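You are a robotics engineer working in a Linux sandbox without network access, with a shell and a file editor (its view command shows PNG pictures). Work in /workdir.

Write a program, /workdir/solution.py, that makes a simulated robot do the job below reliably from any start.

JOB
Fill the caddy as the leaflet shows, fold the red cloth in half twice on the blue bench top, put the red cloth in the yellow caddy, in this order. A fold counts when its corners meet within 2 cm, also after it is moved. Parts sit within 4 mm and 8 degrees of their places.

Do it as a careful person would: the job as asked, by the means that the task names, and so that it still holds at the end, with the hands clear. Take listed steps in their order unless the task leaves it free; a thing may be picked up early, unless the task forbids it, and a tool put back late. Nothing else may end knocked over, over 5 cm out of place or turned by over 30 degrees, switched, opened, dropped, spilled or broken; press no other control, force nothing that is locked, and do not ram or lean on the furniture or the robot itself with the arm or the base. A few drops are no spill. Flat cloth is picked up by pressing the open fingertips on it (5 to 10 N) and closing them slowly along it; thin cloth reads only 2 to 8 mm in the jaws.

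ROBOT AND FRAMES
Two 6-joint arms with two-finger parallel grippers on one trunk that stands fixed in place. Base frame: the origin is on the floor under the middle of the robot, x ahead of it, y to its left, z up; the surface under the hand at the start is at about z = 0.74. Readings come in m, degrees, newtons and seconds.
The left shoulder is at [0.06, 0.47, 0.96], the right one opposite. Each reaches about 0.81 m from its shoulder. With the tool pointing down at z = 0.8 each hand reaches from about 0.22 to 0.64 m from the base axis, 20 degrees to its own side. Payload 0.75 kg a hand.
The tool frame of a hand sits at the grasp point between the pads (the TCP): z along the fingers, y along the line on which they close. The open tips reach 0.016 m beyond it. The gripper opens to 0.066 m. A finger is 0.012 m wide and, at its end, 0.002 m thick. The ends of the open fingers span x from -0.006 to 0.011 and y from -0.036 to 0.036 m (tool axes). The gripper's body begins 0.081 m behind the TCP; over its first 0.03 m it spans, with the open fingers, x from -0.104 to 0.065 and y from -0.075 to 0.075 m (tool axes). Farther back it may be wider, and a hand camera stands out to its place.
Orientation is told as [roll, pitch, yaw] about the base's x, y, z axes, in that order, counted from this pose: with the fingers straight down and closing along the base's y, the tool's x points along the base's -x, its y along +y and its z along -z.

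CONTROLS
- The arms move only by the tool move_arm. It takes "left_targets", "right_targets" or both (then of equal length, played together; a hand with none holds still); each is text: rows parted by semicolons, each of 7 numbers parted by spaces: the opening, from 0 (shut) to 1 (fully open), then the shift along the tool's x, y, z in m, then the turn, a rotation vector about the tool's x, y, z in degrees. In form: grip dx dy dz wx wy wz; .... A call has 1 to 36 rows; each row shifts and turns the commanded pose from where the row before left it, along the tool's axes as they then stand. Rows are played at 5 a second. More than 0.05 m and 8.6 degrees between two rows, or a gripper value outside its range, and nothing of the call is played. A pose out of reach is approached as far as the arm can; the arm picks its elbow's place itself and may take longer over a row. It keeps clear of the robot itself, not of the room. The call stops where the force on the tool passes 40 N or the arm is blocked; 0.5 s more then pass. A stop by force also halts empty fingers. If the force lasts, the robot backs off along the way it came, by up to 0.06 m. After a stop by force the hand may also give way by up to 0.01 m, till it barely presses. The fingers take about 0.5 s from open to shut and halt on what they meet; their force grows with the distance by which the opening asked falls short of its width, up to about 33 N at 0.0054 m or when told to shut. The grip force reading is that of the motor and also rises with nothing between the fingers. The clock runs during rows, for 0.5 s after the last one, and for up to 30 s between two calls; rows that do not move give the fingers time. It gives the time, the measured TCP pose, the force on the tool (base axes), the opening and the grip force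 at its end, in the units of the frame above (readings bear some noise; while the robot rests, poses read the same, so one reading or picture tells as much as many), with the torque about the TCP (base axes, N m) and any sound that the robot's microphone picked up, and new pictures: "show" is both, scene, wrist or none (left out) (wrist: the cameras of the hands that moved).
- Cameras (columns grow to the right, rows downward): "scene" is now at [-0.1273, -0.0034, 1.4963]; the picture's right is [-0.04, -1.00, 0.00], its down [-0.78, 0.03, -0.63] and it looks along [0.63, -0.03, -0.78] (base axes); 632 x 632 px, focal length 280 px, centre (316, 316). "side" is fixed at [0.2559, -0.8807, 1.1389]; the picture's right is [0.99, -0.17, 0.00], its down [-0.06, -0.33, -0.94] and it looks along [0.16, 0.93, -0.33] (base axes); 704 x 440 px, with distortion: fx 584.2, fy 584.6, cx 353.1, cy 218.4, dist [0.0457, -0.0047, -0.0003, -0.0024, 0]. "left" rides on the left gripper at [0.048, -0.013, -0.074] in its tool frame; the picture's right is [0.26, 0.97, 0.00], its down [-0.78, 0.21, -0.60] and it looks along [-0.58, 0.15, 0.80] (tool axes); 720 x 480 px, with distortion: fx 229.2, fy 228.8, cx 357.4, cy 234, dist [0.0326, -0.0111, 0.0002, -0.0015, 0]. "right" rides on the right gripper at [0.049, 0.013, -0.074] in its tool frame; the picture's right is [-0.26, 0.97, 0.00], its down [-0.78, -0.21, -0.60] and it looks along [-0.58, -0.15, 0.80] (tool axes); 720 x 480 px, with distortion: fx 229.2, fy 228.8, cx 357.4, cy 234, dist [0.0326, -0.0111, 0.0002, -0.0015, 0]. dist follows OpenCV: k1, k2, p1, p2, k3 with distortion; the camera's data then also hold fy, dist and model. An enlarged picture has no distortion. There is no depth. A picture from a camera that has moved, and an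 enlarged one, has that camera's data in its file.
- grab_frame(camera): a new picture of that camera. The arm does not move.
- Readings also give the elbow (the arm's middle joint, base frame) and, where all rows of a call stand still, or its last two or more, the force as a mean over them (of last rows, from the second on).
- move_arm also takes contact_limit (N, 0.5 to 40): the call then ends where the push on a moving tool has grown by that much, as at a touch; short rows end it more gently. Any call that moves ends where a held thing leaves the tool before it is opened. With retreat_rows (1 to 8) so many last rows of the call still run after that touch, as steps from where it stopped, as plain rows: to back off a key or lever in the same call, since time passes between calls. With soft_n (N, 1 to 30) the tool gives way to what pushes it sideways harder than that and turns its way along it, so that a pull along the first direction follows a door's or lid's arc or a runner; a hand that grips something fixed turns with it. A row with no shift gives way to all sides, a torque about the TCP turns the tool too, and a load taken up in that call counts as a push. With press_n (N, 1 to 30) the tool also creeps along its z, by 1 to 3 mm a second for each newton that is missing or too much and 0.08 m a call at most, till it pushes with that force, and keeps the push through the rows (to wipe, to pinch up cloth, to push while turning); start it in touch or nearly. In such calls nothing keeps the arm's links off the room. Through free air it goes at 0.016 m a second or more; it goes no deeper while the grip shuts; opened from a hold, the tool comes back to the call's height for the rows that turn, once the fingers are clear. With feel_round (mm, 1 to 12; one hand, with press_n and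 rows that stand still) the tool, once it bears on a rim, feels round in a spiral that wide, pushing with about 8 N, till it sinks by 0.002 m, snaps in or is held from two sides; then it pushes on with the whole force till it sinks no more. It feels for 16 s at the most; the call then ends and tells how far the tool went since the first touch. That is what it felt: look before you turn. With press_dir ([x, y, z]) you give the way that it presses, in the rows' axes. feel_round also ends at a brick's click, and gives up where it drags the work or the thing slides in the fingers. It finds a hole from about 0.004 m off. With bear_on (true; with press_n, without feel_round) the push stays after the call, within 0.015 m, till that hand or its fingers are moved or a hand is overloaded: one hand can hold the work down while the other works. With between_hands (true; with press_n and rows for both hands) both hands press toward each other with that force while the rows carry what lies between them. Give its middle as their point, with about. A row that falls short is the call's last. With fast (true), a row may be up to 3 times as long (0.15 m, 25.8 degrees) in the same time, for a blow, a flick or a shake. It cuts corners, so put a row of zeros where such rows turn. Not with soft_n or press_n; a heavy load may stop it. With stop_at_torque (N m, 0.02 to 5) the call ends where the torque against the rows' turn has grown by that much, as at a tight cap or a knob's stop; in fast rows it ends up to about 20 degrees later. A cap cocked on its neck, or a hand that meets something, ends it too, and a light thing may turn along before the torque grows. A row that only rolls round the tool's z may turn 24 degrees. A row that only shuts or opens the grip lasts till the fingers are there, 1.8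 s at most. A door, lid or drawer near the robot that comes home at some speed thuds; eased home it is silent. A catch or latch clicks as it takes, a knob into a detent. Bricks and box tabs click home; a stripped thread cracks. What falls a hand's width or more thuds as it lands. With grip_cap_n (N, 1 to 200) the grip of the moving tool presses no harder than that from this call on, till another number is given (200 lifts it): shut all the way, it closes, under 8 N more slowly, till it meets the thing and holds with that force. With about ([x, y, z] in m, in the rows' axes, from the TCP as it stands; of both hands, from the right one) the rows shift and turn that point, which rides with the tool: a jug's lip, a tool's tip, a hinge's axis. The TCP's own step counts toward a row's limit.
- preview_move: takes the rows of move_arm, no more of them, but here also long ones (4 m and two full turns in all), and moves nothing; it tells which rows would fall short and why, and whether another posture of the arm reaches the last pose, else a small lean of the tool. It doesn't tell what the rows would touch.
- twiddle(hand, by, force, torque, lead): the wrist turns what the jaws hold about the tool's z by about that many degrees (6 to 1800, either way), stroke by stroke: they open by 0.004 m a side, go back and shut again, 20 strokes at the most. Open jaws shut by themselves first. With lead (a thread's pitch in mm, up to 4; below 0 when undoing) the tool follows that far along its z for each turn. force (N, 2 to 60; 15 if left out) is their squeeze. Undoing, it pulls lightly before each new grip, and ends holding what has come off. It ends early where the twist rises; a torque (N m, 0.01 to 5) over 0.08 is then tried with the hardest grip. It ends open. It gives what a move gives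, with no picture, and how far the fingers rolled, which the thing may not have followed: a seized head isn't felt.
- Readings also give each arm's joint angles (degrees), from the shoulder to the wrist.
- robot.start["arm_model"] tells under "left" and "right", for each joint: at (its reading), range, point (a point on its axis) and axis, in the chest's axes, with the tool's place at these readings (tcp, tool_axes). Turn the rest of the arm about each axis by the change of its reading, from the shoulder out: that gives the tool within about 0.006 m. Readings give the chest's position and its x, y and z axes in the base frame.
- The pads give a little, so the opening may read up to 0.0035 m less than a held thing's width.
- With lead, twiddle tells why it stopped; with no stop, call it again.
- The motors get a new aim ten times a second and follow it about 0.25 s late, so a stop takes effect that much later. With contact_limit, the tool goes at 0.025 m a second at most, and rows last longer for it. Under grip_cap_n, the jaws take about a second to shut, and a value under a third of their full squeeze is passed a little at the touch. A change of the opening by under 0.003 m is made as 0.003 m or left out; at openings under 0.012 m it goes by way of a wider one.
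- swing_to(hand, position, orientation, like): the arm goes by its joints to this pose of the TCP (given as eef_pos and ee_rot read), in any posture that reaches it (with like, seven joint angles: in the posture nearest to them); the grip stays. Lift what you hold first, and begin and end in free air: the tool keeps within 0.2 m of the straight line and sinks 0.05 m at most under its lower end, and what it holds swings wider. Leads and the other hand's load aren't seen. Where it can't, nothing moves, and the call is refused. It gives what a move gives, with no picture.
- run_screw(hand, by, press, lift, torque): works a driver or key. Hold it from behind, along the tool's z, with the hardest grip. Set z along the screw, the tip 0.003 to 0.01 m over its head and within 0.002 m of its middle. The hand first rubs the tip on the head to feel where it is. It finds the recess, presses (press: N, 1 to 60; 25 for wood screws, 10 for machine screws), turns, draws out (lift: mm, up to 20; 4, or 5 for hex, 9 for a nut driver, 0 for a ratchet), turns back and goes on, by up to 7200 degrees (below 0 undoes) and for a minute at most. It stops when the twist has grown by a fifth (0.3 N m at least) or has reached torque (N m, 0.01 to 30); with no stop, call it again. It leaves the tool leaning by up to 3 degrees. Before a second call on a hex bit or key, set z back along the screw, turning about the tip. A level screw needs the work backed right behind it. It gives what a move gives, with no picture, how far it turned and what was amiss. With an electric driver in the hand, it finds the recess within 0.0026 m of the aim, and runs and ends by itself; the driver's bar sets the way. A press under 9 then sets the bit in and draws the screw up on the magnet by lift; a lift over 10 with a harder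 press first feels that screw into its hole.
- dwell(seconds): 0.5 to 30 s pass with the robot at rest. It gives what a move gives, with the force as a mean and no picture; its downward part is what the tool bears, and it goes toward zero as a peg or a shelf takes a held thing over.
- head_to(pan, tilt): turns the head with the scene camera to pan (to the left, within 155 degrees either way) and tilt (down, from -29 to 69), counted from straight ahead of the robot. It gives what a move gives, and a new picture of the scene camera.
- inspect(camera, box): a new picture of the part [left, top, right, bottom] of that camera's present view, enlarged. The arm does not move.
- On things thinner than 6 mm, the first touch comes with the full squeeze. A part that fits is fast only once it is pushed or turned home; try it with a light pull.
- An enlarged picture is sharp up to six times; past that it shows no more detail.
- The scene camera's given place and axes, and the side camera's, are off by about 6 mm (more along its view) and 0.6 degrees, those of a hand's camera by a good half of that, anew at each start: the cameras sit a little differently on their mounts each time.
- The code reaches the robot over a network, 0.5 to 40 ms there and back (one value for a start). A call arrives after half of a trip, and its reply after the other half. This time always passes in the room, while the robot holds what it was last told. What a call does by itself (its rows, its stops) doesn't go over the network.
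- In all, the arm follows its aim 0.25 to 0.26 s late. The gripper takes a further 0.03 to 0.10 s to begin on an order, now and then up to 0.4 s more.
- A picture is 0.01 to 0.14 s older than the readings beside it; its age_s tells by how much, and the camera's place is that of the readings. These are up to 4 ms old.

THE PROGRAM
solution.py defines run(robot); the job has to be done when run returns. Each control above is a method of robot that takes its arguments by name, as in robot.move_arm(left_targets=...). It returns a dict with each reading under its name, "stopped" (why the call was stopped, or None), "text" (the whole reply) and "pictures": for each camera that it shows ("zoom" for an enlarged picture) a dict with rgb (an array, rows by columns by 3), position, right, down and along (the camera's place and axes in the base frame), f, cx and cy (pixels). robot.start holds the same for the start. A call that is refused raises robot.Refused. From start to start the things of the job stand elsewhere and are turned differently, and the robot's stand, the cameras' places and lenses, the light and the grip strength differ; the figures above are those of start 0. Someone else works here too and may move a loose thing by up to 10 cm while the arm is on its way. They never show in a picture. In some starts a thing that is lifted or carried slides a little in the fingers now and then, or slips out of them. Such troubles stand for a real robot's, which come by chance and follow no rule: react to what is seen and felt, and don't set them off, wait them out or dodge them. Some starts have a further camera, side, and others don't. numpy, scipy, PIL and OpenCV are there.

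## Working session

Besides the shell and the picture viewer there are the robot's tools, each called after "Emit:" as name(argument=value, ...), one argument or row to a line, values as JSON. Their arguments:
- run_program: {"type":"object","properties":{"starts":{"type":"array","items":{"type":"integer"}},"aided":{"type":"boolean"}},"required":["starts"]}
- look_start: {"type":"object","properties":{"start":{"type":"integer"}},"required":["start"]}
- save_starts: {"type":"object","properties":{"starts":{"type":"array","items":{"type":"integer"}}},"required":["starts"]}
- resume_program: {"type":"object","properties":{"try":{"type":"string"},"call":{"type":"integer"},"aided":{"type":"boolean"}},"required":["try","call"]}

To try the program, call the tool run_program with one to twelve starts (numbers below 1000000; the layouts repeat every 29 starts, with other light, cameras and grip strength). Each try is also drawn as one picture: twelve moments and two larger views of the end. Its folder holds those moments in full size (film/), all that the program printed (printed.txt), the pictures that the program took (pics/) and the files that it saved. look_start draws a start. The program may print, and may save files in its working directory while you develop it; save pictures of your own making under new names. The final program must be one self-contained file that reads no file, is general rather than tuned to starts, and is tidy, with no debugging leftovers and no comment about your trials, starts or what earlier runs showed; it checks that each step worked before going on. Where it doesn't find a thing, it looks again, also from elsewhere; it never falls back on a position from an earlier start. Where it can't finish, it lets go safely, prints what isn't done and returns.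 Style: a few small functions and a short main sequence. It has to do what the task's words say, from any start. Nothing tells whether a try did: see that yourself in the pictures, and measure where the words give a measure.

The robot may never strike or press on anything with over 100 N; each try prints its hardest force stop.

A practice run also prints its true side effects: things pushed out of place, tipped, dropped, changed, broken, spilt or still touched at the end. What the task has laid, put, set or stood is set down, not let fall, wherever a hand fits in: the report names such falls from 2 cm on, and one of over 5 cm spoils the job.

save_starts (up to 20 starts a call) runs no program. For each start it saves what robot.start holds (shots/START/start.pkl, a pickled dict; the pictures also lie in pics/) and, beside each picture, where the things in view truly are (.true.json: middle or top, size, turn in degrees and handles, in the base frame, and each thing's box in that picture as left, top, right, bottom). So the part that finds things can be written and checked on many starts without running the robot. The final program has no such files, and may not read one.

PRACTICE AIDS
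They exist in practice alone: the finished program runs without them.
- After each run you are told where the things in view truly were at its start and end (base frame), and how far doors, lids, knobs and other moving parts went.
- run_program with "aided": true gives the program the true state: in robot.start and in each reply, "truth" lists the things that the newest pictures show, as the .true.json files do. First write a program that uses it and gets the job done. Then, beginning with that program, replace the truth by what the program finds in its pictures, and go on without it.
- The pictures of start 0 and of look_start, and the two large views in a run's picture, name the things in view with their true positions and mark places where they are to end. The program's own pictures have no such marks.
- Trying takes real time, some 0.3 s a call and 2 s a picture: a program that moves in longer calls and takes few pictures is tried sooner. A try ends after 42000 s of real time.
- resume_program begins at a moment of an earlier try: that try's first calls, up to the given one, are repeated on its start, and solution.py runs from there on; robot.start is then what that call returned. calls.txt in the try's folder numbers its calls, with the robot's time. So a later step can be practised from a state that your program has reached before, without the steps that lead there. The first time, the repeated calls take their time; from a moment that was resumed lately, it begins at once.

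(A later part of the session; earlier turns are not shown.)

```bash
cd /workdir && cat src/f_fold.py
```

```text
# ---------------------------------------------------------------- handling the cloth

EX, EY = np.eye(3)[:2]
CREASE = 0.023                      # how much cloth stands above the fingertips in a pinch
TAB = 0.024                         # how much cloth lies between the fingers in a grip on its faces


def box_round(points, margin):
    return list(itertools.product(*zip(np.min(points, 0) - margin, np.max(points, 0) + margin)))


def see_cloth(cell):
    """The cloth in an enlarged scene picture, with the arms aside."""
    cell.clear()
    view = cell.scene(box_round(Cloth(cell.turn_head(20)).outline, 0.04))
    cloth_truth(cell,'see',Cloth(view)) #DEV
    return Cloth(view)


def hover(arm, pose, cloth):
    """Go over a pose on the cloth, and measure the hand's place on the cloth's outline."""
    arm.swing(arm.eased(shifted(pose, UP * 0.13)))
    arm.jaws(1)
    eye, information, met = cloth.fit(arm.look())
    print('sight',arm.side,met.sum(),len(met),(gap(arm.eye(),eye)*U).round(1)) #DEV
    if met.sum() < 25 or norm(gap(arm.eye(), eye)[:3]) > 0.025:
        raise Trouble("the cloth isn't where it was")
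    arm.doubt[[12, 13], [12, 13]] += 0.003 ** 2
    arm.learn_eye(eye, information)


def align(arm, pose, cloth, point, *ways):
    """Look closely at the cloth's sides that lie these ways from a point on it, with the hand turned as in
    the pose, and correct the arm's place by them."""
    rims = np.array([cloth.rim(point, way) for way in ways])
    over = arm.eased(frame(pose[:3, :3], rims.mean(0) + UP * 0.06) @ frame(origin=(-0.035, 0, 0)) @ inv(TIP))
    arm.swing(arm.eased(shifted(over, UP * 0.07)))
    arm.jaws(0)
    arm.move(over)
    seen = Cloth(arm.look(box_round(rims, np.array([0.04, 0.04, 0]))))
    shift = sum(rim - seen.rim(rim - way * 0.022, way) for rim, way in zip(rims, ways))
    print('align',mm(shift)) #DEV
    if norm(shift) > 0.02:
        raise Trouble("the cloth isn't where it was")
    arm.errors = arm.errors + np.r_[np.zeros(12), shift, 0]
    arm.jaws(1)


def rise(arm):
    """Take the push off the bench and go up."""
    arm.cell.play({arm: [(shifted(arm.aim, UP * lift), arm.grip) for lift in (0.02, 0.04)]})
    arm.move(arm.eased(shifted(arm.hand(), UP * 0.1)))


def slide(arm, cloth, start, *goals):
    """Press the open fingertips on the cloth and slide it along the bench."""
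    hover(arm, start, cloth)
    arm.press(start, 4)
    arm.move(*goals, step=0.015, press_n=7)
    say(arm,'slid',goals[-1]) #DEV
    rise(arm)


def clench(cell, arms):
    """Shut the fingers on cloth; where they halt with a weak grip, shut them anew."""
    cell.play({arm: [(arm.aim, 0)] for arm in arms}, grip_cap_n=200)
    for slack in (0.03, 0.05, 0.015, 0.08):
        weak = [arm for arm in arms if arm.reading("gripper_force") < 14]
        if weak:
            print('FIRM',[(a.reading('finger_gap'),a.reading('gripper_force')) for a in weak]) #DEV
            cell.play({arm: [(arm.aim, arm.reading("finger_gap") / 0.066 + slack), (arm.aim, 0)] for arm in weak})


def slip_out(arm, way):
    """Let go of cloth that lies on the lower finger: that one stays, then slides out along a way."""
    across = arm.hand()[:3, 1] * np.sign(arm.hand()[2, 1])
    arm.cell.play({arm: [(shifted(arm.aim, across * 0.033 * x), x) for x in (0.2, 0.3, 0.4)]})
    hand = arm.hand()
    arm.move(*(arm.eased(shifted(hand, way * out + UP * up)) for out, up in ((0.035, 0.004), (0.055, 0.03), (0.06, 0.12))),
             step=0.015)


# ---------------------------------------------------------------- the first fold

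def pinch_pose(arm, point, yaw, most):
    """The pose for a pinch that leans no more than the arm needs; None if that is more than `most` degrees."""
    poses = (tip_pose(point, yaw, tilt) for tilt in rad(np.arange(6, most, 2)))
    return next((pose for pose in poses if arm.stretch(pose) < 0.572), None)


def right_limit(cell):
    """The y to which the cloth is brought for the right hand, which has to stay clear of the filled caddy."""
    tall = max(seat(cell.caddy, part)[1, 3] for part in PARTS)
    return max(0.0, caddy_corners(cell.caddy)[:, 1].max() + 0.04, tall + 0.13)


def fold_place(cell, cloth):
    """Where the middle of the cloth is to lie, so that both hands reach it."""
    return np.array([np.clip(cloth.middle[0] - 0.02, 0.395, 0.41), right_limit(cell) + cloth.width / 2, BENCH + 0.001])


def draw_near(cell, cloth):
    """Slide the flat cloth by its right edge to where the right hand reaches it."""
    start = cloth.rim(cloth.middle, -cloth.leftward) + cloth.leftward * 0.03 - UP * 0.001
    goal = fold_place(cell, cloth) - EY * (cloth.width / 2 - 0.03)
    slide(cell.left, cloth, tip_pose(start, heading(-cloth.leftward)), tip_pose(goal, -np.pi / 2))


def middle_poses(cell, cloth, most):
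    """For each hand, its pose for a pinch at its end of the cloth's middle line; None if out of reach."""
    poses = {}
    for arm, near, far, side, more in ((cell.left, 0, 3, 1, 0.001), (cell.right, 1, 2, -1, 0.003)):
        outward = cloth.leftward * side
        point = cloth.corners[far] + unit(cloth.corners[near] - cloth.corners[far]) * (cloth.depth / 2 + more)
        point = cloth.rim(point - outward * 0.03, outward) - outward * 0.019 - UP * 0.001
        poses[arm] = pinch_pose(arm, point, heading(-outward), most)
    return poses


def nip(cell, poses):
    """Press the open fingertips on the cloth and close them slowly along it."""
    light = {}
    for arm, pose in poses.items():
        arm.jaws(0.7, grip_cap_n=200)
        light[arm] = arm.press(pose, 8)
    A=ab(cell,poses) #DEV
    cell.play({arm: [(shifted(arm.aim, -UP * 0.0002 * (i % 2)), x) for i, x in enumerate(np.linspace(0.635, 0.18, 8))]
               for arm in poses})
    cell.play({arm: [(light[arm], 0.18), (shifted(light[arm], UP * 0.0005), 0.18)] for arm in poses})
    clench(cell, poses)
    pinch_note(cell,poses,A) #DEV


def pinched_evenly(cell, cloth, depth):
    """Whether both hands hold cloth, and have drawn the near corners in by no more than a finger's travel."""
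    view = cell.scene(box_round(cloth.outline, 0.04))
    drawn = [(cloth.corner(near, view) - cloth.corners[3 - near]) @ cloth.ahead + depth for near in (0, 1)]
    print('drawn',mm(drawn)) #DEV
    return max(drawn) < 0.032 and min(arm.reading("finger_gap") for arm in cell.arms) >= 0.0017


def smooth(cell, depth):
    """Undo the pinch: the fingers open along the cloth, and a ridge that is left is drawn out by the far half."""
    cell.play({arm: [(shifted(arm.loaded(arm.aim, -UP * 6), UP * 0.0002 * (i % 2)), x)
                     for i, x in enumerate(np.linspace(0, 0.85, 12))] for arm in cell.arms})
    for arm in cell.arms:
        rise(arm)
    cloth = see_cloth(cell)
    ridge = depth - cloth.sides.min()
    if ridge > 0.012:
        point = cloth.middle + cloth.ahead * 0.075 + cloth.leftward * 0.06 * np.sign(cloth.sides[1] - cloth.sides[0])
        arm, way = min(cell.arms, key=lambda arm: norm(point - arm.shoulder)), cloth.ahead * (ridge + 0.012)
        goal = arm.eased(tip_pose(point + way, heading(way)))
        slide(arm, cloth, shifted(goal, -way), goal)


def lay_in_half(cell, cloth, poses):
    """Lift the cloth by its middle line, so that it hangs in two halves, and lay it down toward the robot."""
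    left, right = ((pose @ TIP)[:3, 3] for pose in poses.values())
    start = frame(turn(UP * heading(np.cross(left - right, UP))), (left + right) / 2)
    half = cloth.depth / 2
    hang, goal = half - CREASE, frame(origin=fold_place(cell, cloth) - EX * (half / 2 - CREASE))
    drag = hang + 0.03

    def go(*stops):
        cell.move({arm: [arm.eased(line @ nudge([-x, 0, z, 0, -rad(roll), 0]) @ inv(start) @ poses[arm])
                         for line, x, z, roll in stops] for arm in poses}, step=0.02)

    top = shifted(goal, EX * drag)
    go((start, 0, 0.02, 0), (start, 0, half / 2, 0), (blend(start, top, 0.1), 0, half, 0),
       *((blend(start, top, share), 0, half + 0.02, 0) for share in (0.25, 0.5, 0.75, 1)))
    go(*((goal, -drag * (1 - share), height, 15 * share) for share, height in
         ((0, hang + 0.005), (0.25, hang - 0.02), (0.45, hang * 0.68), (0.65, hang * 0.44), (0.85, hang * 0.2), (1, 0.008))))
    cell.play({arm: [(arm.aim, 0.25), (arm.aim, 0.45)] for arm in poses})
    go((goal, 0.04, 0.012, 15), (goal, 0.045, 0.04, 15), (goal, 0.04, 0.13, 15))


def first_fold(cell, depth):
    """Fold the far half of the cloth, which is that deep, on the near half."""
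    most = 23
    for _ in range(8):
        cloth = see_cloth(cell)
        poses = middle_poses(cell, cloth, most)
        if any(pose is None for pose in poses.values()):
            draw_near(cell, cloth)
            most += 10
            continue
        for arm, pose in poses.items():
            hover(arm, pose, cloth)
        cell.cloth=cloth #DEV
        nip(cell, poses)
        if pinched_evenly(cell, cloth, depth):
            return lay_in_half(cell, cloth, poses)
        smooth(cell, depth)
    raise Trouble("the fingers don't get hold of the cloth's middle")


# ---------------------------------------------------------------- gripping the cloth at the bench's edge

# Where and how the left hand grips: its x on the bench's edge and its yaw and roll; how far the cloth hangs over; the
# left and right corner of its open side, and how far ahead of that side the grip is; from where the lower finger comes in;
# the least thickness of all the layers.
EdgeGrip = collections.namedtuple("EdgeGrip", "x yaw roll overhang corners inset outward least")
END_GRIP = EdgeGrip(0.39, 0, rad(-38), 0.034, (3, 2), -0.06, (0, 0.033, 0), 0.0018)
CORNER_GRIP = EdgeGrip(0.375, rad(45), rad(-45), 0.037, (0, 1), 0.03, (-0.052, 0.019, 0), 0.003)


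class Brink:
    """The bench's left edge, over which the folded cloth is slid so that a finger gets under it."""

    def __init__(self, cell, grip):
        """Measure the cloth while it lies flat; find the edge, and feel for it with the hand turned as it will grip."""
        self.cell, self.arm, self.grip, cloth = cell, cell.left, grip, see_cloth(cell)
        self.axes = tip_pose(np.zeros(3), grip.yaw, 0, grip.roll)[:3, :3]
        left, right = map(cloth.corner, grip.corners)
        self.length = norm(left - right)
        self.offset = inv(self.anchor(cloth)) @ on_bench(left, heading(left - right) - np.pi / 2)
        xs, start = np.arange(grip.x - 0.06, grip.x + 0.1, 0.004), cloth.outline[:, 1].max()
        ys = find_brink(cell.scene(), xs, np.arange(start - 0.06, 1.1, 0.001)) + np.arange(-0.03, 0.03, 0.001)
        self.y = find_brink(cell.scene([(xs[0], ys[0], BENCH), (xs[-1], ys[-1], BENCH)]), xs, ys)
        print('brink',round(self.y,4)) #DEV
        self.errors = self.feel()

    def anchor(self, cloth):
        """What hangs over droops, so the cloth's place is measured at its right corner."""
        return cloth.side_frame(self.grip.corners[1], self.length - 0.05)

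    def feel(self):
        """Touch the bench's top and its side with shut fingers. Gives the arm's errors there."""
        arm, x = self.arm, self.grip.x
        top, side = (frame(self.axes, point - way * (np.abs(way @ self.axes[:, :2]) @ [0.006, 0.002])) @ inv(TIP)
                     for way, point in ((-UP, (x, self.y - 0.025, BENCH)), (-EY, (x, self.y, BENCH - 0.012))))
        arm.swing(arm.eased(shifted(top, UP * 0.1)))
        arm.jaws(0)
        arm.doubt[[13, 14], [13, 14]] += 0.005 ** 2
        arm.press(top, 4)
        arm.move(shifted(top, UP * 0.02), shifted(side, EY * 0.012 + UP * 0.032), step=0.02)
        arm.press(side, 4, -EY)
        arm.move(shifted(side, EY * 0.01), arm.eased(shifted(side, EY * 0.005 + UP * 0.12)), step=0.02)
        arm.jaws(1)
        return arm.errors

    def slide_out(self):
        """Slide the cloth till its left side hangs over. Gives the cloth and a frame at its left corner."""
        goal = on_bench((self.grip.x - self.grip.inset, self.y + self.grip.overhang))
        for _ in range(5):
            cloth = see_cloth(self.cell)
            corner = self.anchor(cloth) @ self.offset
            print('edge',(gap(goal,corner)*U).round(1)[[0,1,5]],round(self.length,3)); inF(self.cell,'edge',corner) #DEV
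            if np.all(np.abs(gap(goal, corner)[[0, 1, 5]]) < (0.02, 0.004, rad(4))):
                return cloth, corner
            touch = tip_pose((apply(inv(corner), cloth.middle)[0], -self.grip.overhang - 0.03, 0.003), -np.pi / 2)
            slide(self.arm, cloth, corner @ touch, goal @ touch)
        raise Trouble("the cloth doesn't slide to the bench's edge")

    def take(self, cloth, corner):
        """Grip all the overhanging layers from above and below; the lower finger rises as the jaws close."""
        arm, inset, outward = self.arm, self.grip.inset, corner[:3, :3] @ self.grip.outward
        shut = corner @ frame(self.axes, (inset, -TAB, 0)) @ inv(TIP)

        def opened(back, height, opening):
            return shifted(shut, outward * back + UP * height + shut[:3, 1] * np.sign(shut[2, 1]) * opening / 2)

        arm.errors = self.errors
        align(arm, shut, cloth, apply(corner, (inset, -self.grip.overhang - 0.025, 0.002)), -corner[:3, 0] * np.sign(inset))
        arm.move(arm.eased(opened(1, 0.03, 0.066)), arm.eased(opened(1, -0.026, 0.066)), step=0.02)
        arm.move(opened(0, -0.026, 0.066), step=0.015)
        arm.settle(opened(0, -0.026, 0.066), 0.002, 2)
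        say(arm,'under',opened(0, -0.026, 0.066)) #DEV
        heights, openings = np.linspace((-0.026, 0.066), (0.002, 0.016), 9)[1:].T
        rows = list(zip(arm.aims([opened(0, *stage) for stage in zip(heights, openings)]), openings / 0.066))
        self.cell.play({arm: rows})
        clench(self.cell, [arm])
        say(arm,'shut',opened(0,.002,.016)); inF(self.cell,'shut',corner,1); intool(arm) #DEV
        if arm.reading("finger_gap") < self.grip.least:
            self.cell.play({arm: rows[::-1]})
            arm.move(arm.eased(opened(1, -0.026, 0.066)), arm.eased(opened(1, 0.03, 0.066)), step=0.02)
            raise Trouble("the fingers haven't got all the layers of the cloth")


# ---------------------------------------------------------------- the second fold

def second_fold(cell, brink):
    """Take the left end of the once folded cloth by its faces and lay it over on the right end."""
    arm, inset, length, (cloth, strip) = cell.left, brink.grip.inset, brink.length, brink.slide_out()
    radius = length / 2 - TAB

    def over(across, height, roll, drift=np.zeros(3)):
        point = (inset, -length / 2 - across * radius, height * radius)
        return arm.eased(shifted(strip @ tip_pose(point, 0, 0, rad(roll)), drift))

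    align(arm, over(1, 0, 45), cloth, apply(strip, (-0.035, 0.035 - length, 0.002)), strip[:3, 0], -strip[:3, 1])
    landing = arm.errors
    arm.move(shifted(arm.hand(), UP * 0.07))
    brink.take(cloth, strip)
    arm.move(over(-0.97, 0.08, -38), over(-0.88, 0.22, -38), over(-0.6, 0.55, -26), over(-0.3, 0.8, -12), over(0, 0.92, 0), step=0.02)
    print('switch',(gap(arm.hand(),arm.hand(None,landing))*U).round(1)) #DEV
    arm.errors = landing
    arm.move(over(0.3, 0.8, 18), over(0.55, 0.57, 36), over(0.75, 0.38, 45), step=0.02)
    drift = cloth.corner(1, cell.scene(box_round(cloth.corners[1:2], 0.05))) - cloth.corner(1)
    print('drift',mm(drift),round(length,3)); inF(cell,'mid',strip) #DEV
    drift = drift + strip[:3, :3] @ [0.008, 0.002, 0]
    arm.move(over(0.96, 0.16, 45, drift), over(1, 0.09, 45, drift), step=0.015)
    arm.settle(over(1, 0.09, 45, drift), 0.002, 2)
    say(arm,'laid',over(1,.09,45,drift)); inF(cell,'laid',strip,1) #DEV
    slip_out(arm, -strip[:3, 1])
    arm.park(); inF(cell,'fold2',strip,1) #DEV


# ---------------------------------------------------------------- putting the cloth in the caddy

def turn_cloth(cell):
    """Turn the twice folded cloth round on the spot, so that its open corner becomes the near left one."""
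    cloth = see_cloth(cell)
    middle = cloth.middle + UP * 0.003
    slide(cell.left, cloth, tip_pose(middle, heading(cloth.leftward)),
          *(tip_pose((0.42, *middle[1:]), yaw) for yaw in (0, -np.pi / 2)))


def lay_in(cell, brink, errors):
    """Lift the folded cloth by its open corner, let it hang, and lay it out in the bay, where the arm has these errors."""
    arm, (cloth, packet) = cell.left, brink.slide_out()
    size = np.array([cloth.depth, -brink.length, 0])
    brink.take(cloth, packet)
    held = inv(packet) @ arm.hand() @ TIP
    way, length = unit((size - held[:3, 3]) * [1, 1, 0]), norm((size - held[:3, 3])[:2]) - 0.008

    def over(corner, onward, height, lean):
        axes = turn(np.cross(way, UP) * rad(lean)) @ held[:3, :3]
        return arm.eased(corner @ frame(axes, held[:3, 3] * [1, 1, 0] + (way * onward + UP * height) * length) @ inv(TIP))

    arm.move(*(over(packet, *stop) for stop in ((0, 0.05, 0), (0.085, 0.25, 0), (0.25, 0.55, -5), (0.47, 0.8, -10),
                                                 (0.68, 0.97, -15), (0.76, 1.2, -17))), step=0.02)
    cloth_truth(cell,'hang',pic=True); intool(arm) #DEV
    overview(cell)
    arm.errors = errors
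    place = cell.caddy @ frame(origin=BAY + (0.004, 0.004, 0) - size / 2)
    if V.get('bench'): place=on_bench((.45,.12))@frame(origin=-size/2) #DEV
    arm.move(shifted(over(packet, 0.76, 1.55, -17), -EY * 0.1), over(place, 0.3, 1.55, -17), over(place, 0.8, 1.45, -17),
             over(place, 0.82, 1.1, -17))
    cloth_truth(cell,'over',pic=True,F=place) #DEV
    arm.move(*(over(place, onward, height, -17) for onward, height in
               ((0.8, 0.98), (0.72, 0.9), (0.55, 0.72), (0.33, 0.5), (0.13, 0.27), (0, 0.07))), step=0.015)
    say(arm,'laid',over(place,0,.07,-17)); cloth_truth(cell,'laid',pic=True,F=place) #DEV
    slip_out(arm, -place[:3, :3] @ way)
    arm.park(); cloth_truth(cell,'in',pic=True,F=place) #DEV
```

```bash
cd /workdir && cat src/g_main.py src/c_arm.py
```

```text
# ---------------------------------------------------------------- the job

def withdraw(cell):
    """Let go safely: what a hand holds is lowered first."""
    for arm in cell.arms:
        with contextlib.suppress(Trouble, cell.robot.Refused):
            drop = (arm.tip() if arm.held is None else (arm.hand() @ arm.held)[:3, 3])[2] - BENCH - 0.01
            if arm.grip == 0 and arm.reading("finger_gap") > 0.001 and drop > 0.01:
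                arm.move(arm.eased(shifted(arm.hand(), -UP * drop)), contact_limit=15)
        with contextlib.suppress(Trouble, cell.robot.Refused):
            arm.held = None
            arm.jaws(max(arm.grip, 0.7))
            if arm.tip()[2] < BENCH + 0.15:
                rise(arm)


def persist(cell, step, *arguments, till=None):
    """Take a step with the cloth, and anew after a mishap; `till` looks whether it has worked."""
    for _ in range(3):
        try:
            step(cell, *arguments)
            if till is None:
                return
        except Trouble as trouble:
            print(f"{trouble}; trying again")
            withdraw(cell)
        if till and till():
            return
    raise Trouble(f"the step '{step.__name__.replace('_', ' ')}' doesn't work")


def halved(cell, size, side):
    """Whether the cloth, which had that depth and width, is now half as long on one side."""
    cloth = see_cloth(cell)
    seen = np.array([cloth.depth, cloth.width])
    if np.abs(seen - size / (1 + np.eye(2)[side])).max() < 0.035:
        return True
    if np.abs(seen - size).max() < 0.045:
        return False
    raise Trouble("the cloth is out of shape")


def in_bay(cell):
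    """Whether the cloth lies in the caddy's bay."""
    cloth = see_cloth(cell)
    cloth_truth(cell,'bay',F=cell.caddy@frame(origin=BAY)) #DEV
    return norm((apply(inv(cell.caddy), cloth.middle) - BAY)[:2]) < 0.04


def fold(cell):
    flat = see_cloth(cell)
    size = np.array([flat.depth, flat.width])
    persist(cell, first_fold, flat.depth, till=lambda: halved(cell, size, 0))
    cell.more=dict(size=size); save(cell,'fold1') #DEV
    persist(cell, second_fold, Brink(cell, END_GRIP), till=lambda: halved(cell, size / (2, 1), 1))


def put_away(cell):
    """Slide the caddy within the left hand's reach, lay the cloth in it, and slide it back."""
    overview(cell)
    home = cell.caddy
    haul(cell, BERTH)
    try:
        cell.left.doubt[range(12, 15), range(12, 15)] += 0.008 ** 2
        calibrate(cell.left)
        errors = cell.left.errors
        persist(cell, turn_cloth)
        cell.more=dict(home=home,errors=errors); save(cell,'turned') #DEV
        persist(cell, lay_in, Brink(cell, CORNER_GRIP), errors, till=lambda: in_bay(cell))
        save(cell,'laid') #DEV
    finally:
        withdraw(cell)
        haul(cell, home)


def check(cell):
    missing = [part.name for part in PARTS if not seated(cell, part)] + ["cloth"] * (not in_bay(cell))
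    if missing:
        raise Trouble(f"not seen in the caddy: {', '.join(missing)}")


def run(robot):
    cell = Cell(robot)
    todo = {"fill the caddy": fill, "fold the cloth": fold, "put the cloth in the caddy": put_away, "check it all": check}
    try:
        _note(robot.start) #DEV
        survey(cell)
        if TRUTH: cell.G=to_scene(cell) #DEV
        for arm in cell.arms:
            calibrate(arm)
            arm.park()
        for name, step in list(todo.items()):
            step(cell)
            del todo[name]
            save(cell,step.__name__) #DEV
        print("The job is done.")
    except Exception as trouble:
        import traceback; print(traceback.format_exc()[-900:]) #DEV
        withdraw(cell)
        print(f"Stopped, because {trouble}. Not done: {', '.join(todo)}.")
# ---------------------------------------------------------------- the arms

JOINTS = [0, 1, 3, 4, 5, 6]
STRETCH = 0.588                     # the wrist's greatest working distance from the shoulder
STIFFNESS = np.array([43, 150, 130, 10, 37, 10])   # of the joints, N m per radian
WRIST = 0.2                         # from the wrist to the TCP


class Arm:
    """One arm. It learns how the true hand differs from the readings and makes up for friction."""

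    def __init__(self, cell, side):
        self.cell, self.side = cell, side
        model, chest = cell.reply["arm_model"][side], np.array(cell.reply["chest position"])
        self.pivots = np.array(model["point"])[JOINTS] + chest
        self.axes = unit(np.array(model["axis"])[JOINTS])
        self.zero = rad(model["at"])[JOINTS]
        self.limits = rad(model["range"])[JOINTS]
        self.rest = frame(Rotation.from_matrix(np.transpose(model["tool_axes"])).as_matrix(), model["tcp"] + chest)
        self.shoulder = self.pivots[1]
        self.aim = self.read()
        self.mount = inv(self.aim) @ cell.lenses[side].told
        # Errors: six joint offsets, the camera's mount, and the arm's place in the scene camera's frame.
        self.errors = np.zeros(16)
        self.doubt = np.diag(np.square([0.01, 0.012, 0.02, 0.04, 0.03, 0.04, *MOUNT_SPREAD, 0.008, 0.008, 0.002, 0.01]))
        self.leaning = np.zeros(6)  # the way each joint moved last
        self.stopped = False
        self.grip = 1.0
        self.held = None            # the pose of a held part in the tool's frame

    def reading(self, name):
        return self.cell.reply[f"{self.side}_{name}"]

    def read(self):
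        axes = Rotation.from_euler("xyz", self.reading("ee_rot"), degrees=True).as_matrix()
        return frame(axes @ DOWN, self.reading("eef_pos"))

    def chain(self, angles):
        """The tool's pose at these joint angles, and its Jacobian."""
        pose, pivots, axes = np.eye(4), [], []
        for pivot, axis, spin in zip(self.pivots, self.axes, turn(self.axes * (angles - self.zero)[:, None])):
            pivots.append(apply(pose, pivot))
            axes.append(pose[:3, :3] @ axis)
            pose = pose @ frame(spin, pivot - spin @ pivot)
        pose = pose @ self.rest
        return pose, np.c_[np.cross(axes, pose[:3, 3] - pivots), axes].T

    def solve(self, goal, angles):
        """Joint angles near the given ones that reach the goal, or come within a centimetre of it."""
        for damping in np.repeat([1e-6, 1e-3], 30):
            pose, jacobian = self.chain(angles)
            miss = gap(pose, goal)
            if norm(miss) < 2e-5:
                return angles
            step = np.linalg.solve(jacobian.T @ jacobian + damping * np.eye(6), jacobian.T @ miss)
            angles = angles + step * min(1, 0.3 / norm(step))
        if norm(miss) > 0.01:
            raise Trouble(f"the {self.side} hand can't reach {goal[:3, 3].round(2)}")
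        return angles

    def angles(self):
        return self.solve(self.read(), rad(self.reading("joint angles"))[JOINTS])

    def stand(self, errors):
        return frame(turn(UP * errors[15]), errors[12:15] + self.shoulder) @ frame(origin=-self.shoulder)

    def hand(self, angles=None, errors=None):
        """The true pose of the tool."""
        errors = self.errors if errors is None else errors
        return self.stand(errors) @ self.chain((self.angles() if angles is None else angles) + errors[:6])[0]

    def tip(self):
        return (self.hand() @ TIP)[:3, 3]

    def eye(self, angles=None, errors=None):
        """The true pose of the hand's camera."""
        return self.hand(angles, errors) @ self.mount @ nudge((self.errors if errors is None else errors)[6:12])

    def motors(self, goal, near):
        """The joint readings at which the tool truly is at the goal."""
        return self.solve(inv(self.stand(self.errors)) @ goal, near + self.errors[:6]) - self.errors[:6]

    def learn(self, mismatch, noise):
        """Update the errors so that a measurement's mismatch shrinks (a Kalman step)."""
        miss, slope = slopes(mismatch, self.errors)
        gain = self.doubt @ slope.T @ inv(slope @ self.doubt @ slope.T + noise)
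        self.errors = self.errors - gain @ miss
        self.doubt = self.doubt - gain @ slope @ self.doubt + np.diag([1e-6] * 6 + [0] * 10)

    def learn_eye(self, eye, information):
        angles = self.angles()
        self.learn(lambda errors: twist(inv(eye) @ self.eye(angles, errors)),
                   inv(information + np.eye(6)) + np.diag(np.repeat([0.0008, 0.0025], 3) ** 2))

    def lag(self, angles, leaning):
        """How far the joints rest from their aims, by weight and by friction."""
        lever = norm(self.chain(angles)[0][:2, 3] - self.shoulder[:2]) - 0.05 * abs(np.sin(angles[[1, 2, 4]].sum()))
        sag = np.array([0, 2.8 * lever, 0.35, 0, 0, 0])
        return rad(sag - leaning * np.array([0.13, 0.15 + 1.8 * lever, 0.55, 0.2, 0.3, 0.25]))

    def bearing(self, point):
        return heading(point - self.shoulder)

    def stretch(self, pose):
        return norm(pose[:3, 3] - WRIST * pose[:3, 2] - self.shoulder)

    def reaches(self, pose):
        return self.stretch(pose) <= STRETCH

    def bend(self, pose):
        """The sine of the angle by which the tool points below the forearm; near 0 the wrist would spin."""
        wrist = pose[:3, 3] - WRIST * pose[:3, 2] - self.shoulder
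        slope = np.arcsin(wrist[2] / norm(wrist)) - np.arccos(min(norm(wrist) / 0.6, 1))
        return unit(wrist[:2]) @ pose[:2, 2] * np.sin(slope) - pose[2, 2] * np.cos(slope)

    def least_tilt(self, point):
        """The least lean from straight down with which the tool reaches a point (inf: it can't)."""
        return next((tilt for tilt in rad(np.arange(0, 71, 2))
                     if self.reaches(tool_pose(point, self.bearing(point), tilt))), np.inf)

    def raised(self, pose, height):
        """A pose lifted by some height, and drawn toward the shoulder as far as the arm needs."""
        pose = shifted(pose, UP * height)
        while not self.reaches(pose):
            pose = shifted(pose, -0.005 * along(self.bearing(pose[:3, 3])))
        return pose

    def eased(self, pose):
        """A pose leaned about its fingertips as far as the arm needs to reach it."""
        axis = unit(np.cross(pose[:3, 2], pose[:3, 3] - self.shoulder))
        for angle in rad(np.arange(70)):
            if self.reaches(leaned(pose, axis * angle)):
                return leaned(pose, axis * angle)
        raise Trouble(f"the {self.side} hand can't reach {pose[:3, 3].round(2)}")

    def aims(self, path):
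        """The poses to command so that the tool truly follows a path."""
        angles = self.angles()
        bias = 0 if self.stopped else angles - self.solve(self.aim, angles) - self.lag(angles, self.leaning)
        aims = []
        for pose in path:
            ahead = self.motors(pose, angles)
            self.leaning = np.where(np.abs(ahead - angles) > rad(0.04), np.sign(ahead - angles), self.leaning)
            angles = ahead
            aims.append(self.chain(angles - self.lag(angles, self.leaning) - bias)[0])
        return aims

    def move(self, *goals, **options):
        return self.cell.move({self: goals}, **options)

    def settle(self, goal, within=0.002, tries=4):
        for _ in range(tries):
            if norm(gap(self.hand(), goal) * np.repeat([1, 0.1], 3)) < within:
                break
            self.move(goal)

    def jaws(self, *openings, **options):
        """Work the fingers, one row for each opening, while the tool stays."""
        return self.cell.play({self: [(self.aim, opening) for opening in openings]}, **options)

    def loaded(self, aim, force):
        """The aim with which the soft joints push by a further force."""
        angles = self.solve(aim, self.angles())
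        return self.chain(angles + force @ self.chain(angles)[1][:3] / STIFFNESS)[0]

    def press(self, pose, newtons, way=-UP):
        """Bear on the bench with the fingertips of a pose, learning where it is. Gives the aim without the push."""
        for _ in range(5):
            self.settle(shifted(pose, -way * 0.012), 0.003)
            self.move(pose, step=0.004)
            light = self.aim
            self.touched=self.hand() #DEV
            self.cell.play({self: [(self.loaded(light, way * newtons * share), self.grip) for share in (0.4, 0.7, 1, 1)]})
            angles, miss = self.angles(), (self.hand() - pose) @ TIP
            print('felt',way[1:],mm(miss[:3,3]),self.reading('force')) #DEV
            self.learn(lambda errors: way @ ((self.hand(angles, errors) - pose) @ TIP)[:3, 3:], [[0.001 ** 2]])
            if abs(way @ miss[:3, 3]) < 0.0025:
                return light
            self.cell.play({self: [(light, self.grip)]})
        raise Trouble(f"the {self.side} hand doesn't find the bench")

    def creep(self, point, shift):
        """Shift a point of the tool by a few millimetres, without reversing the shoulder or elbow.
        Gives the shift that is due."""
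        angles = self.angles()
        pose, jacobian = self.chain(angles + self.errors[:6])
        lever = jacobian[:3] + np.cross(jacobian[3:].T, pose[:3, :3] @ point).T
        step = np.linalg.solve(jacobian, [0, 0, shift[2], 0, 0, 0])
        onward = np.where(np.isin(range(6), (1, 2)) & (step * self.leaning < 0), 0, step)
        if 0.4 * shift[2] ** 2 < lever[2] @ onward * shift[2] < 2 * shift[2] ** 2:
            step = onward
        sideways = lever[:2, [0, 4]]
        step[[0, 4]] += np.linalg.solve(sideways.T @ sideways + 0.005 * np.eye(2), sideways.T @ (shift - lever @ step)[:2])
        before, self.leaning = self.leaning, np.where(np.abs(step) > rad(0.03), np.sign(step), self.leaning)
        slack = 0.8 * (self.lag(angles, before) - self.lag(angles, self.leaning))
        self.cell.play({self: [(self.chain(self.solve(self.aim, angles) + step + slack)[0], self.grip)]})
        return lever @ step

    def posture(self, goal):
        """The joint readings for a pose, with the elbow up and all joints within their ranges."""
        side = 1 if self.side == "left" else -1
        bearing = self.bearing(goal[:3, 3])
        spin = (bearing - heading(goal[:3, 1]) + 1.5 * np.pi) % (2 * np.pi) - np.pi
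        angles = self.motors(goal, np.array([-side * bearing, 0.4, 1.3, 0, 1.2, -side * spin]))
        if np.any(np.abs(angles - self.limits.mean(1)) > np.diff(self.limits)[:, 0] / 2 - rad(4)):
            raise Trouble(f"the {self.side} arm has no posture for {goal[:3, 3].round(2)}")
        return angles

    def swing(self, goal):
        """Go through free air to a pose, by the joints; this also tells the arm's aim anew."""
        angles = self.posture(goal)
        self.leaning = np.sign(angles - self.angles())
        aim = self.chain(angles - self.lag(angles, self.leaning))[0]
        euler = Rotation.from_matrix(aim[:3, :3] @ DOWN).as_euler("xyz", degrees=True)
        try:
            self.cell.call("swing_to", hand=self.side, position=aim[:3, 3].tolist(), orientation=euler.tolist(),
                           like=np.insert(np.degrees(angles), 2, 0).tolist())
            self.aim, self.stopped = aim, False
        except self.cell.robot.Refused:
            self.carry(goal)

    def carry(self, goal):
        """Go gently to a pose by the joints, never below the lower end."""
        start, end = self.angles(), self.posture(goal)
        count = int(np.abs(end - start).max() / rad(5)) + 2
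        path = [self.hand(angles) for angles in np.linspace(start, end, count)]
        low = min(path[0][2, 3], goal[2, 3])
        self.move(*(shifted(pose, UP * max(0, low - pose[2, 3])) for pose in path[1:]))

    def park(self):
        side = 1 if self.side == "left" else -1
        aside = tool_pose((0.27, 0.62 * side, 1.08), rad(35 * side))
        if norm(gap(self.hand(), aside)[:3]) > 0.05:
            self.swing(aside)

    def look(self, points=None):
        """A picture of the hand's camera, enlarged on the points if any are given."""
        view = self.cell.picture(self.side, self.eye(), points)
        view.pose = self.eye()
        return view

    def sight_fingers(self):
        """Learn how the camera sits, from the open fingers in its picture. Tells whether they were seen clearly."""
        x, information, met = fit_fingers(self.look(), self.mount)
        print('fingers',self.side,met.mean().round(2),(x*U).round(1)) #DEV
        if met.mean() > 0.7:
            self.learn(lambda errors: errors[6:12] - x, inv(information + np.eye(6)) + np.diag(np.square(MOUNT_SPREAD / 6)))
        return met.mean() > 0.7

    def sight(self, points=None, least=80):
        """Measure the camera's pose on the caddy, and learn from it if at least so many edges are met."""
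        view, caddy, fresh = self.look(points), self.cell.caddy, self.doubt[3:6, 3:6].trace() > 1e-3
        if fresh:
            spins = turn(rad(list(itertools.product(range(-8, 9), range(-8, 9), range(-6, 7, 2)))))
            seen = best_overlap(view, np.array([view.pose @ frame(s) @ inv(view.pose) @ caddy for s in spins]))
            view.pose = caddy @ inv(seen) @ view.pose
        eye, information, met = fit_caddy(view, caddy)
        print('calib',self.side,met.sum(),(gap(view.pose,eye)*U).round(1)) #DEV
        if met.sum() >= least and (fresh or norm(gap(view.pose, eye)[:3]) < 0.025):
            self.learn_eye(eye, information)


def short_rows(rows):
    """Each arm's list of (pose, opening), with long steps cut into those that a call allows."""
    short, aims = {arm: [] for arm in rows}, [arm.aim for arm in rows]
    for row in zip(*rows.values()):
        steps = [gap(aim, pose) for aim, (pose, _) in zip(aims, row)]
        parts = 1 + int(max(max(norm(step[:3]) / 0.049, norm(step[3:]) / rad(8.4)) for step in steps))
        for arm, aim, (pose, opening) in zip(rows, aims, row):
            short[arm] += [(blend(aim, pose, (i + 1) / parts), opening) for i in range(parts)]
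        aims = [pose for pose, _ in row]
    return short


def row_text(aim, rows):
    steps = [twist(inv(a) @ b) * np.repeat([1, 180 / np.pi], 3) for a, b in itertools.pairwise([aim, *(pose for pose, _ in rows)])]
    return ";".join(" ".join(f"{value:.5f}" for value in [opening, *step]) for step, (_, opening) in zip(steps, rows))


class Cell:
    """The robot and what it knows of the bench."""

    def __init__(self, robot):
        self.robot, self.reply = robot, robot.start
        self.lenses = {name: View(picture) for name, picture in robot.start["pictures"].items()}
        self.left, self.right = self.arms = [Arm(self, side) for side in ("left", "right")]
        self.scene_error = np.eye(4)
        self.caddy = None           # its pose

    def call(self, control, **arguments):
        reply = getattr(self.robot, control)(**arguments)
        if "left_eef_pos" in reply:
            self.reply = reply
        return reply

    def picture(self, camera, pose, points):
        if points is None:
            return View(self.call("grab_frame", camera=camera)["pictures"][camera])
        self.lenses[camera].pose = pose
        return View(self.call("inspect", camera=camera, box=self.lenses[camera].box(points))["pictures"]["zoom"])

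    def scene(self, points=None):
        """A picture of the scene camera, enlarged on the points if any are given."""
        view = self.picture("scene", self.scene_error @ self.lenses["scene"].told, points)
        view.pose = self.scene_error @ view.told
        return view

    def clear(self):
        """Take the empty hands out of the scene camera's view."""
        for arm in self.arms:
            if arm.grip > 0:
                arm.park()

    def turn_head(self, pan):
        """Turn the scene camera, which keeps the error of its mount. Gives its picture."""
        before, view = self.lenses["scene"].told, View(self.call("head_to", pan=pan, tilt=50)["pictures"]["scene"])
        self.scene_error = view.told @ inv(before) @ self.scene_error @ before @ inv(view.told)
        self.lenses["scene"], view.pose = view, self.scene_error @ view.told
        return view

    def play(self, rows, **options):
        """Command each arm's list of (pose, opening). Cloth that gathers in the fingers can end a call
        as if it had left them; then the rest is played anew."""
        for _ in range(20):
            rows = short_rows(rows)
            count = min(36, *map(len, rows.values()))
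            reply = self.call("move_arm", **options,
                              **{f"{arm.side}_targets": row_text(arm.aim, rows[arm][:count]) for arm in rows})
            stop = reply["stopped"]
            for arm in rows:
                aim, arm.grip = rows[arm][count - 1]
                arm.aim, arm.stopped = arm.read() if stop else aim, bool(stop)
            if stop and ("left the tool" not in stop or any(arm.held is not None for arm in rows)):
                raise Trouble(stop)
            done = min(int(re.search(r"\d+", stop)[0]), count) - 1 if stop else count
            rows = {arm: todo[done:] for arm, todo in rows.items()}
            if not all(rows.values()):
                return
        raise Trouble("the cloth keeps slipping")

    def move(self, goals, step=0.035, **options):
        """Take arms together along straight lines through their lists of true poses."""
        paths, starts = {arm: [] for arm in goals}, [arm.hand() for arm in goals]
        for ends in zip(*goals.values()):
            steps = [gap(a, b) for a, b in zip(starts, ends)]
            parts = 1 + int(max(max(norm(s[:3]) / step, norm(s[3:]) / rad(7)) for s in steps))
            for arm, a, b in zip(goals, starts, ends):
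                paths[arm] += [blend(a, b, (i + 1) / parts) for i in range(parts)]
            starts = ends
        return self.play({arm: [(aim, arm.grip) for aim in arm.aims(path)] for arm, path in paths.items()}, **options)


def caddy_corners(caddy, margin=0.0):
    return apply(caddy, list(itertools.product((-0.13 - margin, 0.13 + margin), (-0.124 - margin, 0.124 + margin), (0, RIM))))


def survey(cell):
    """Find the caddy, and level the scene camera on it."""
    cell.clear()
    seen, met = find_caddy(cell.scene(caddy_corners(find_caddy(cell.turn_head(0))[0], 0.04)))
    cell.caddy = on_bench(seen[:3, 3], heading(seen[:, 0]))
    cell.scene_error = cell.caddy @ inv(seen) @ cell.scene_error


def calibrate(arm):
    """Look at the fingers, and at the caddy from several postures, to learn the arm's errors."""
    middle, mount_known = arm.cell.caddy[:3, 3], False
    bearing, distance = arm.bearing(middle), min(norm((middle - arm.shoulder)[:2]), 0.68)
    arm.jaws(1)
    for height, back, swerve, spin in ((0.28, 0.1, 0, 0), (0.2, 0.06, 0.12, -50), (0.2, 0.06, -0.12, 50), (0.24, 0.2, 0, 0)):
        point = on_bench(arm.shoulder + along(bearing + swerve) * (distance - back))[:3, 3] + UP * height
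        tilt = max(min(np.arctan2(norm((middle - point)[:2]), height) - rad(25), rad(36)), arm.least_tilt(point))
        arm.swing(tool_pose(point, heading(middle - point), tilt) @ frame(turn(UP * rad(spin))))
        mount_known = mount_known or arm.sight_fingers()
        arm.sight(caddy_corners(arm.cell.caddy, 0.04) if arm.doubt[3:6, 3:6].trace() < 1e-3 else None)
```

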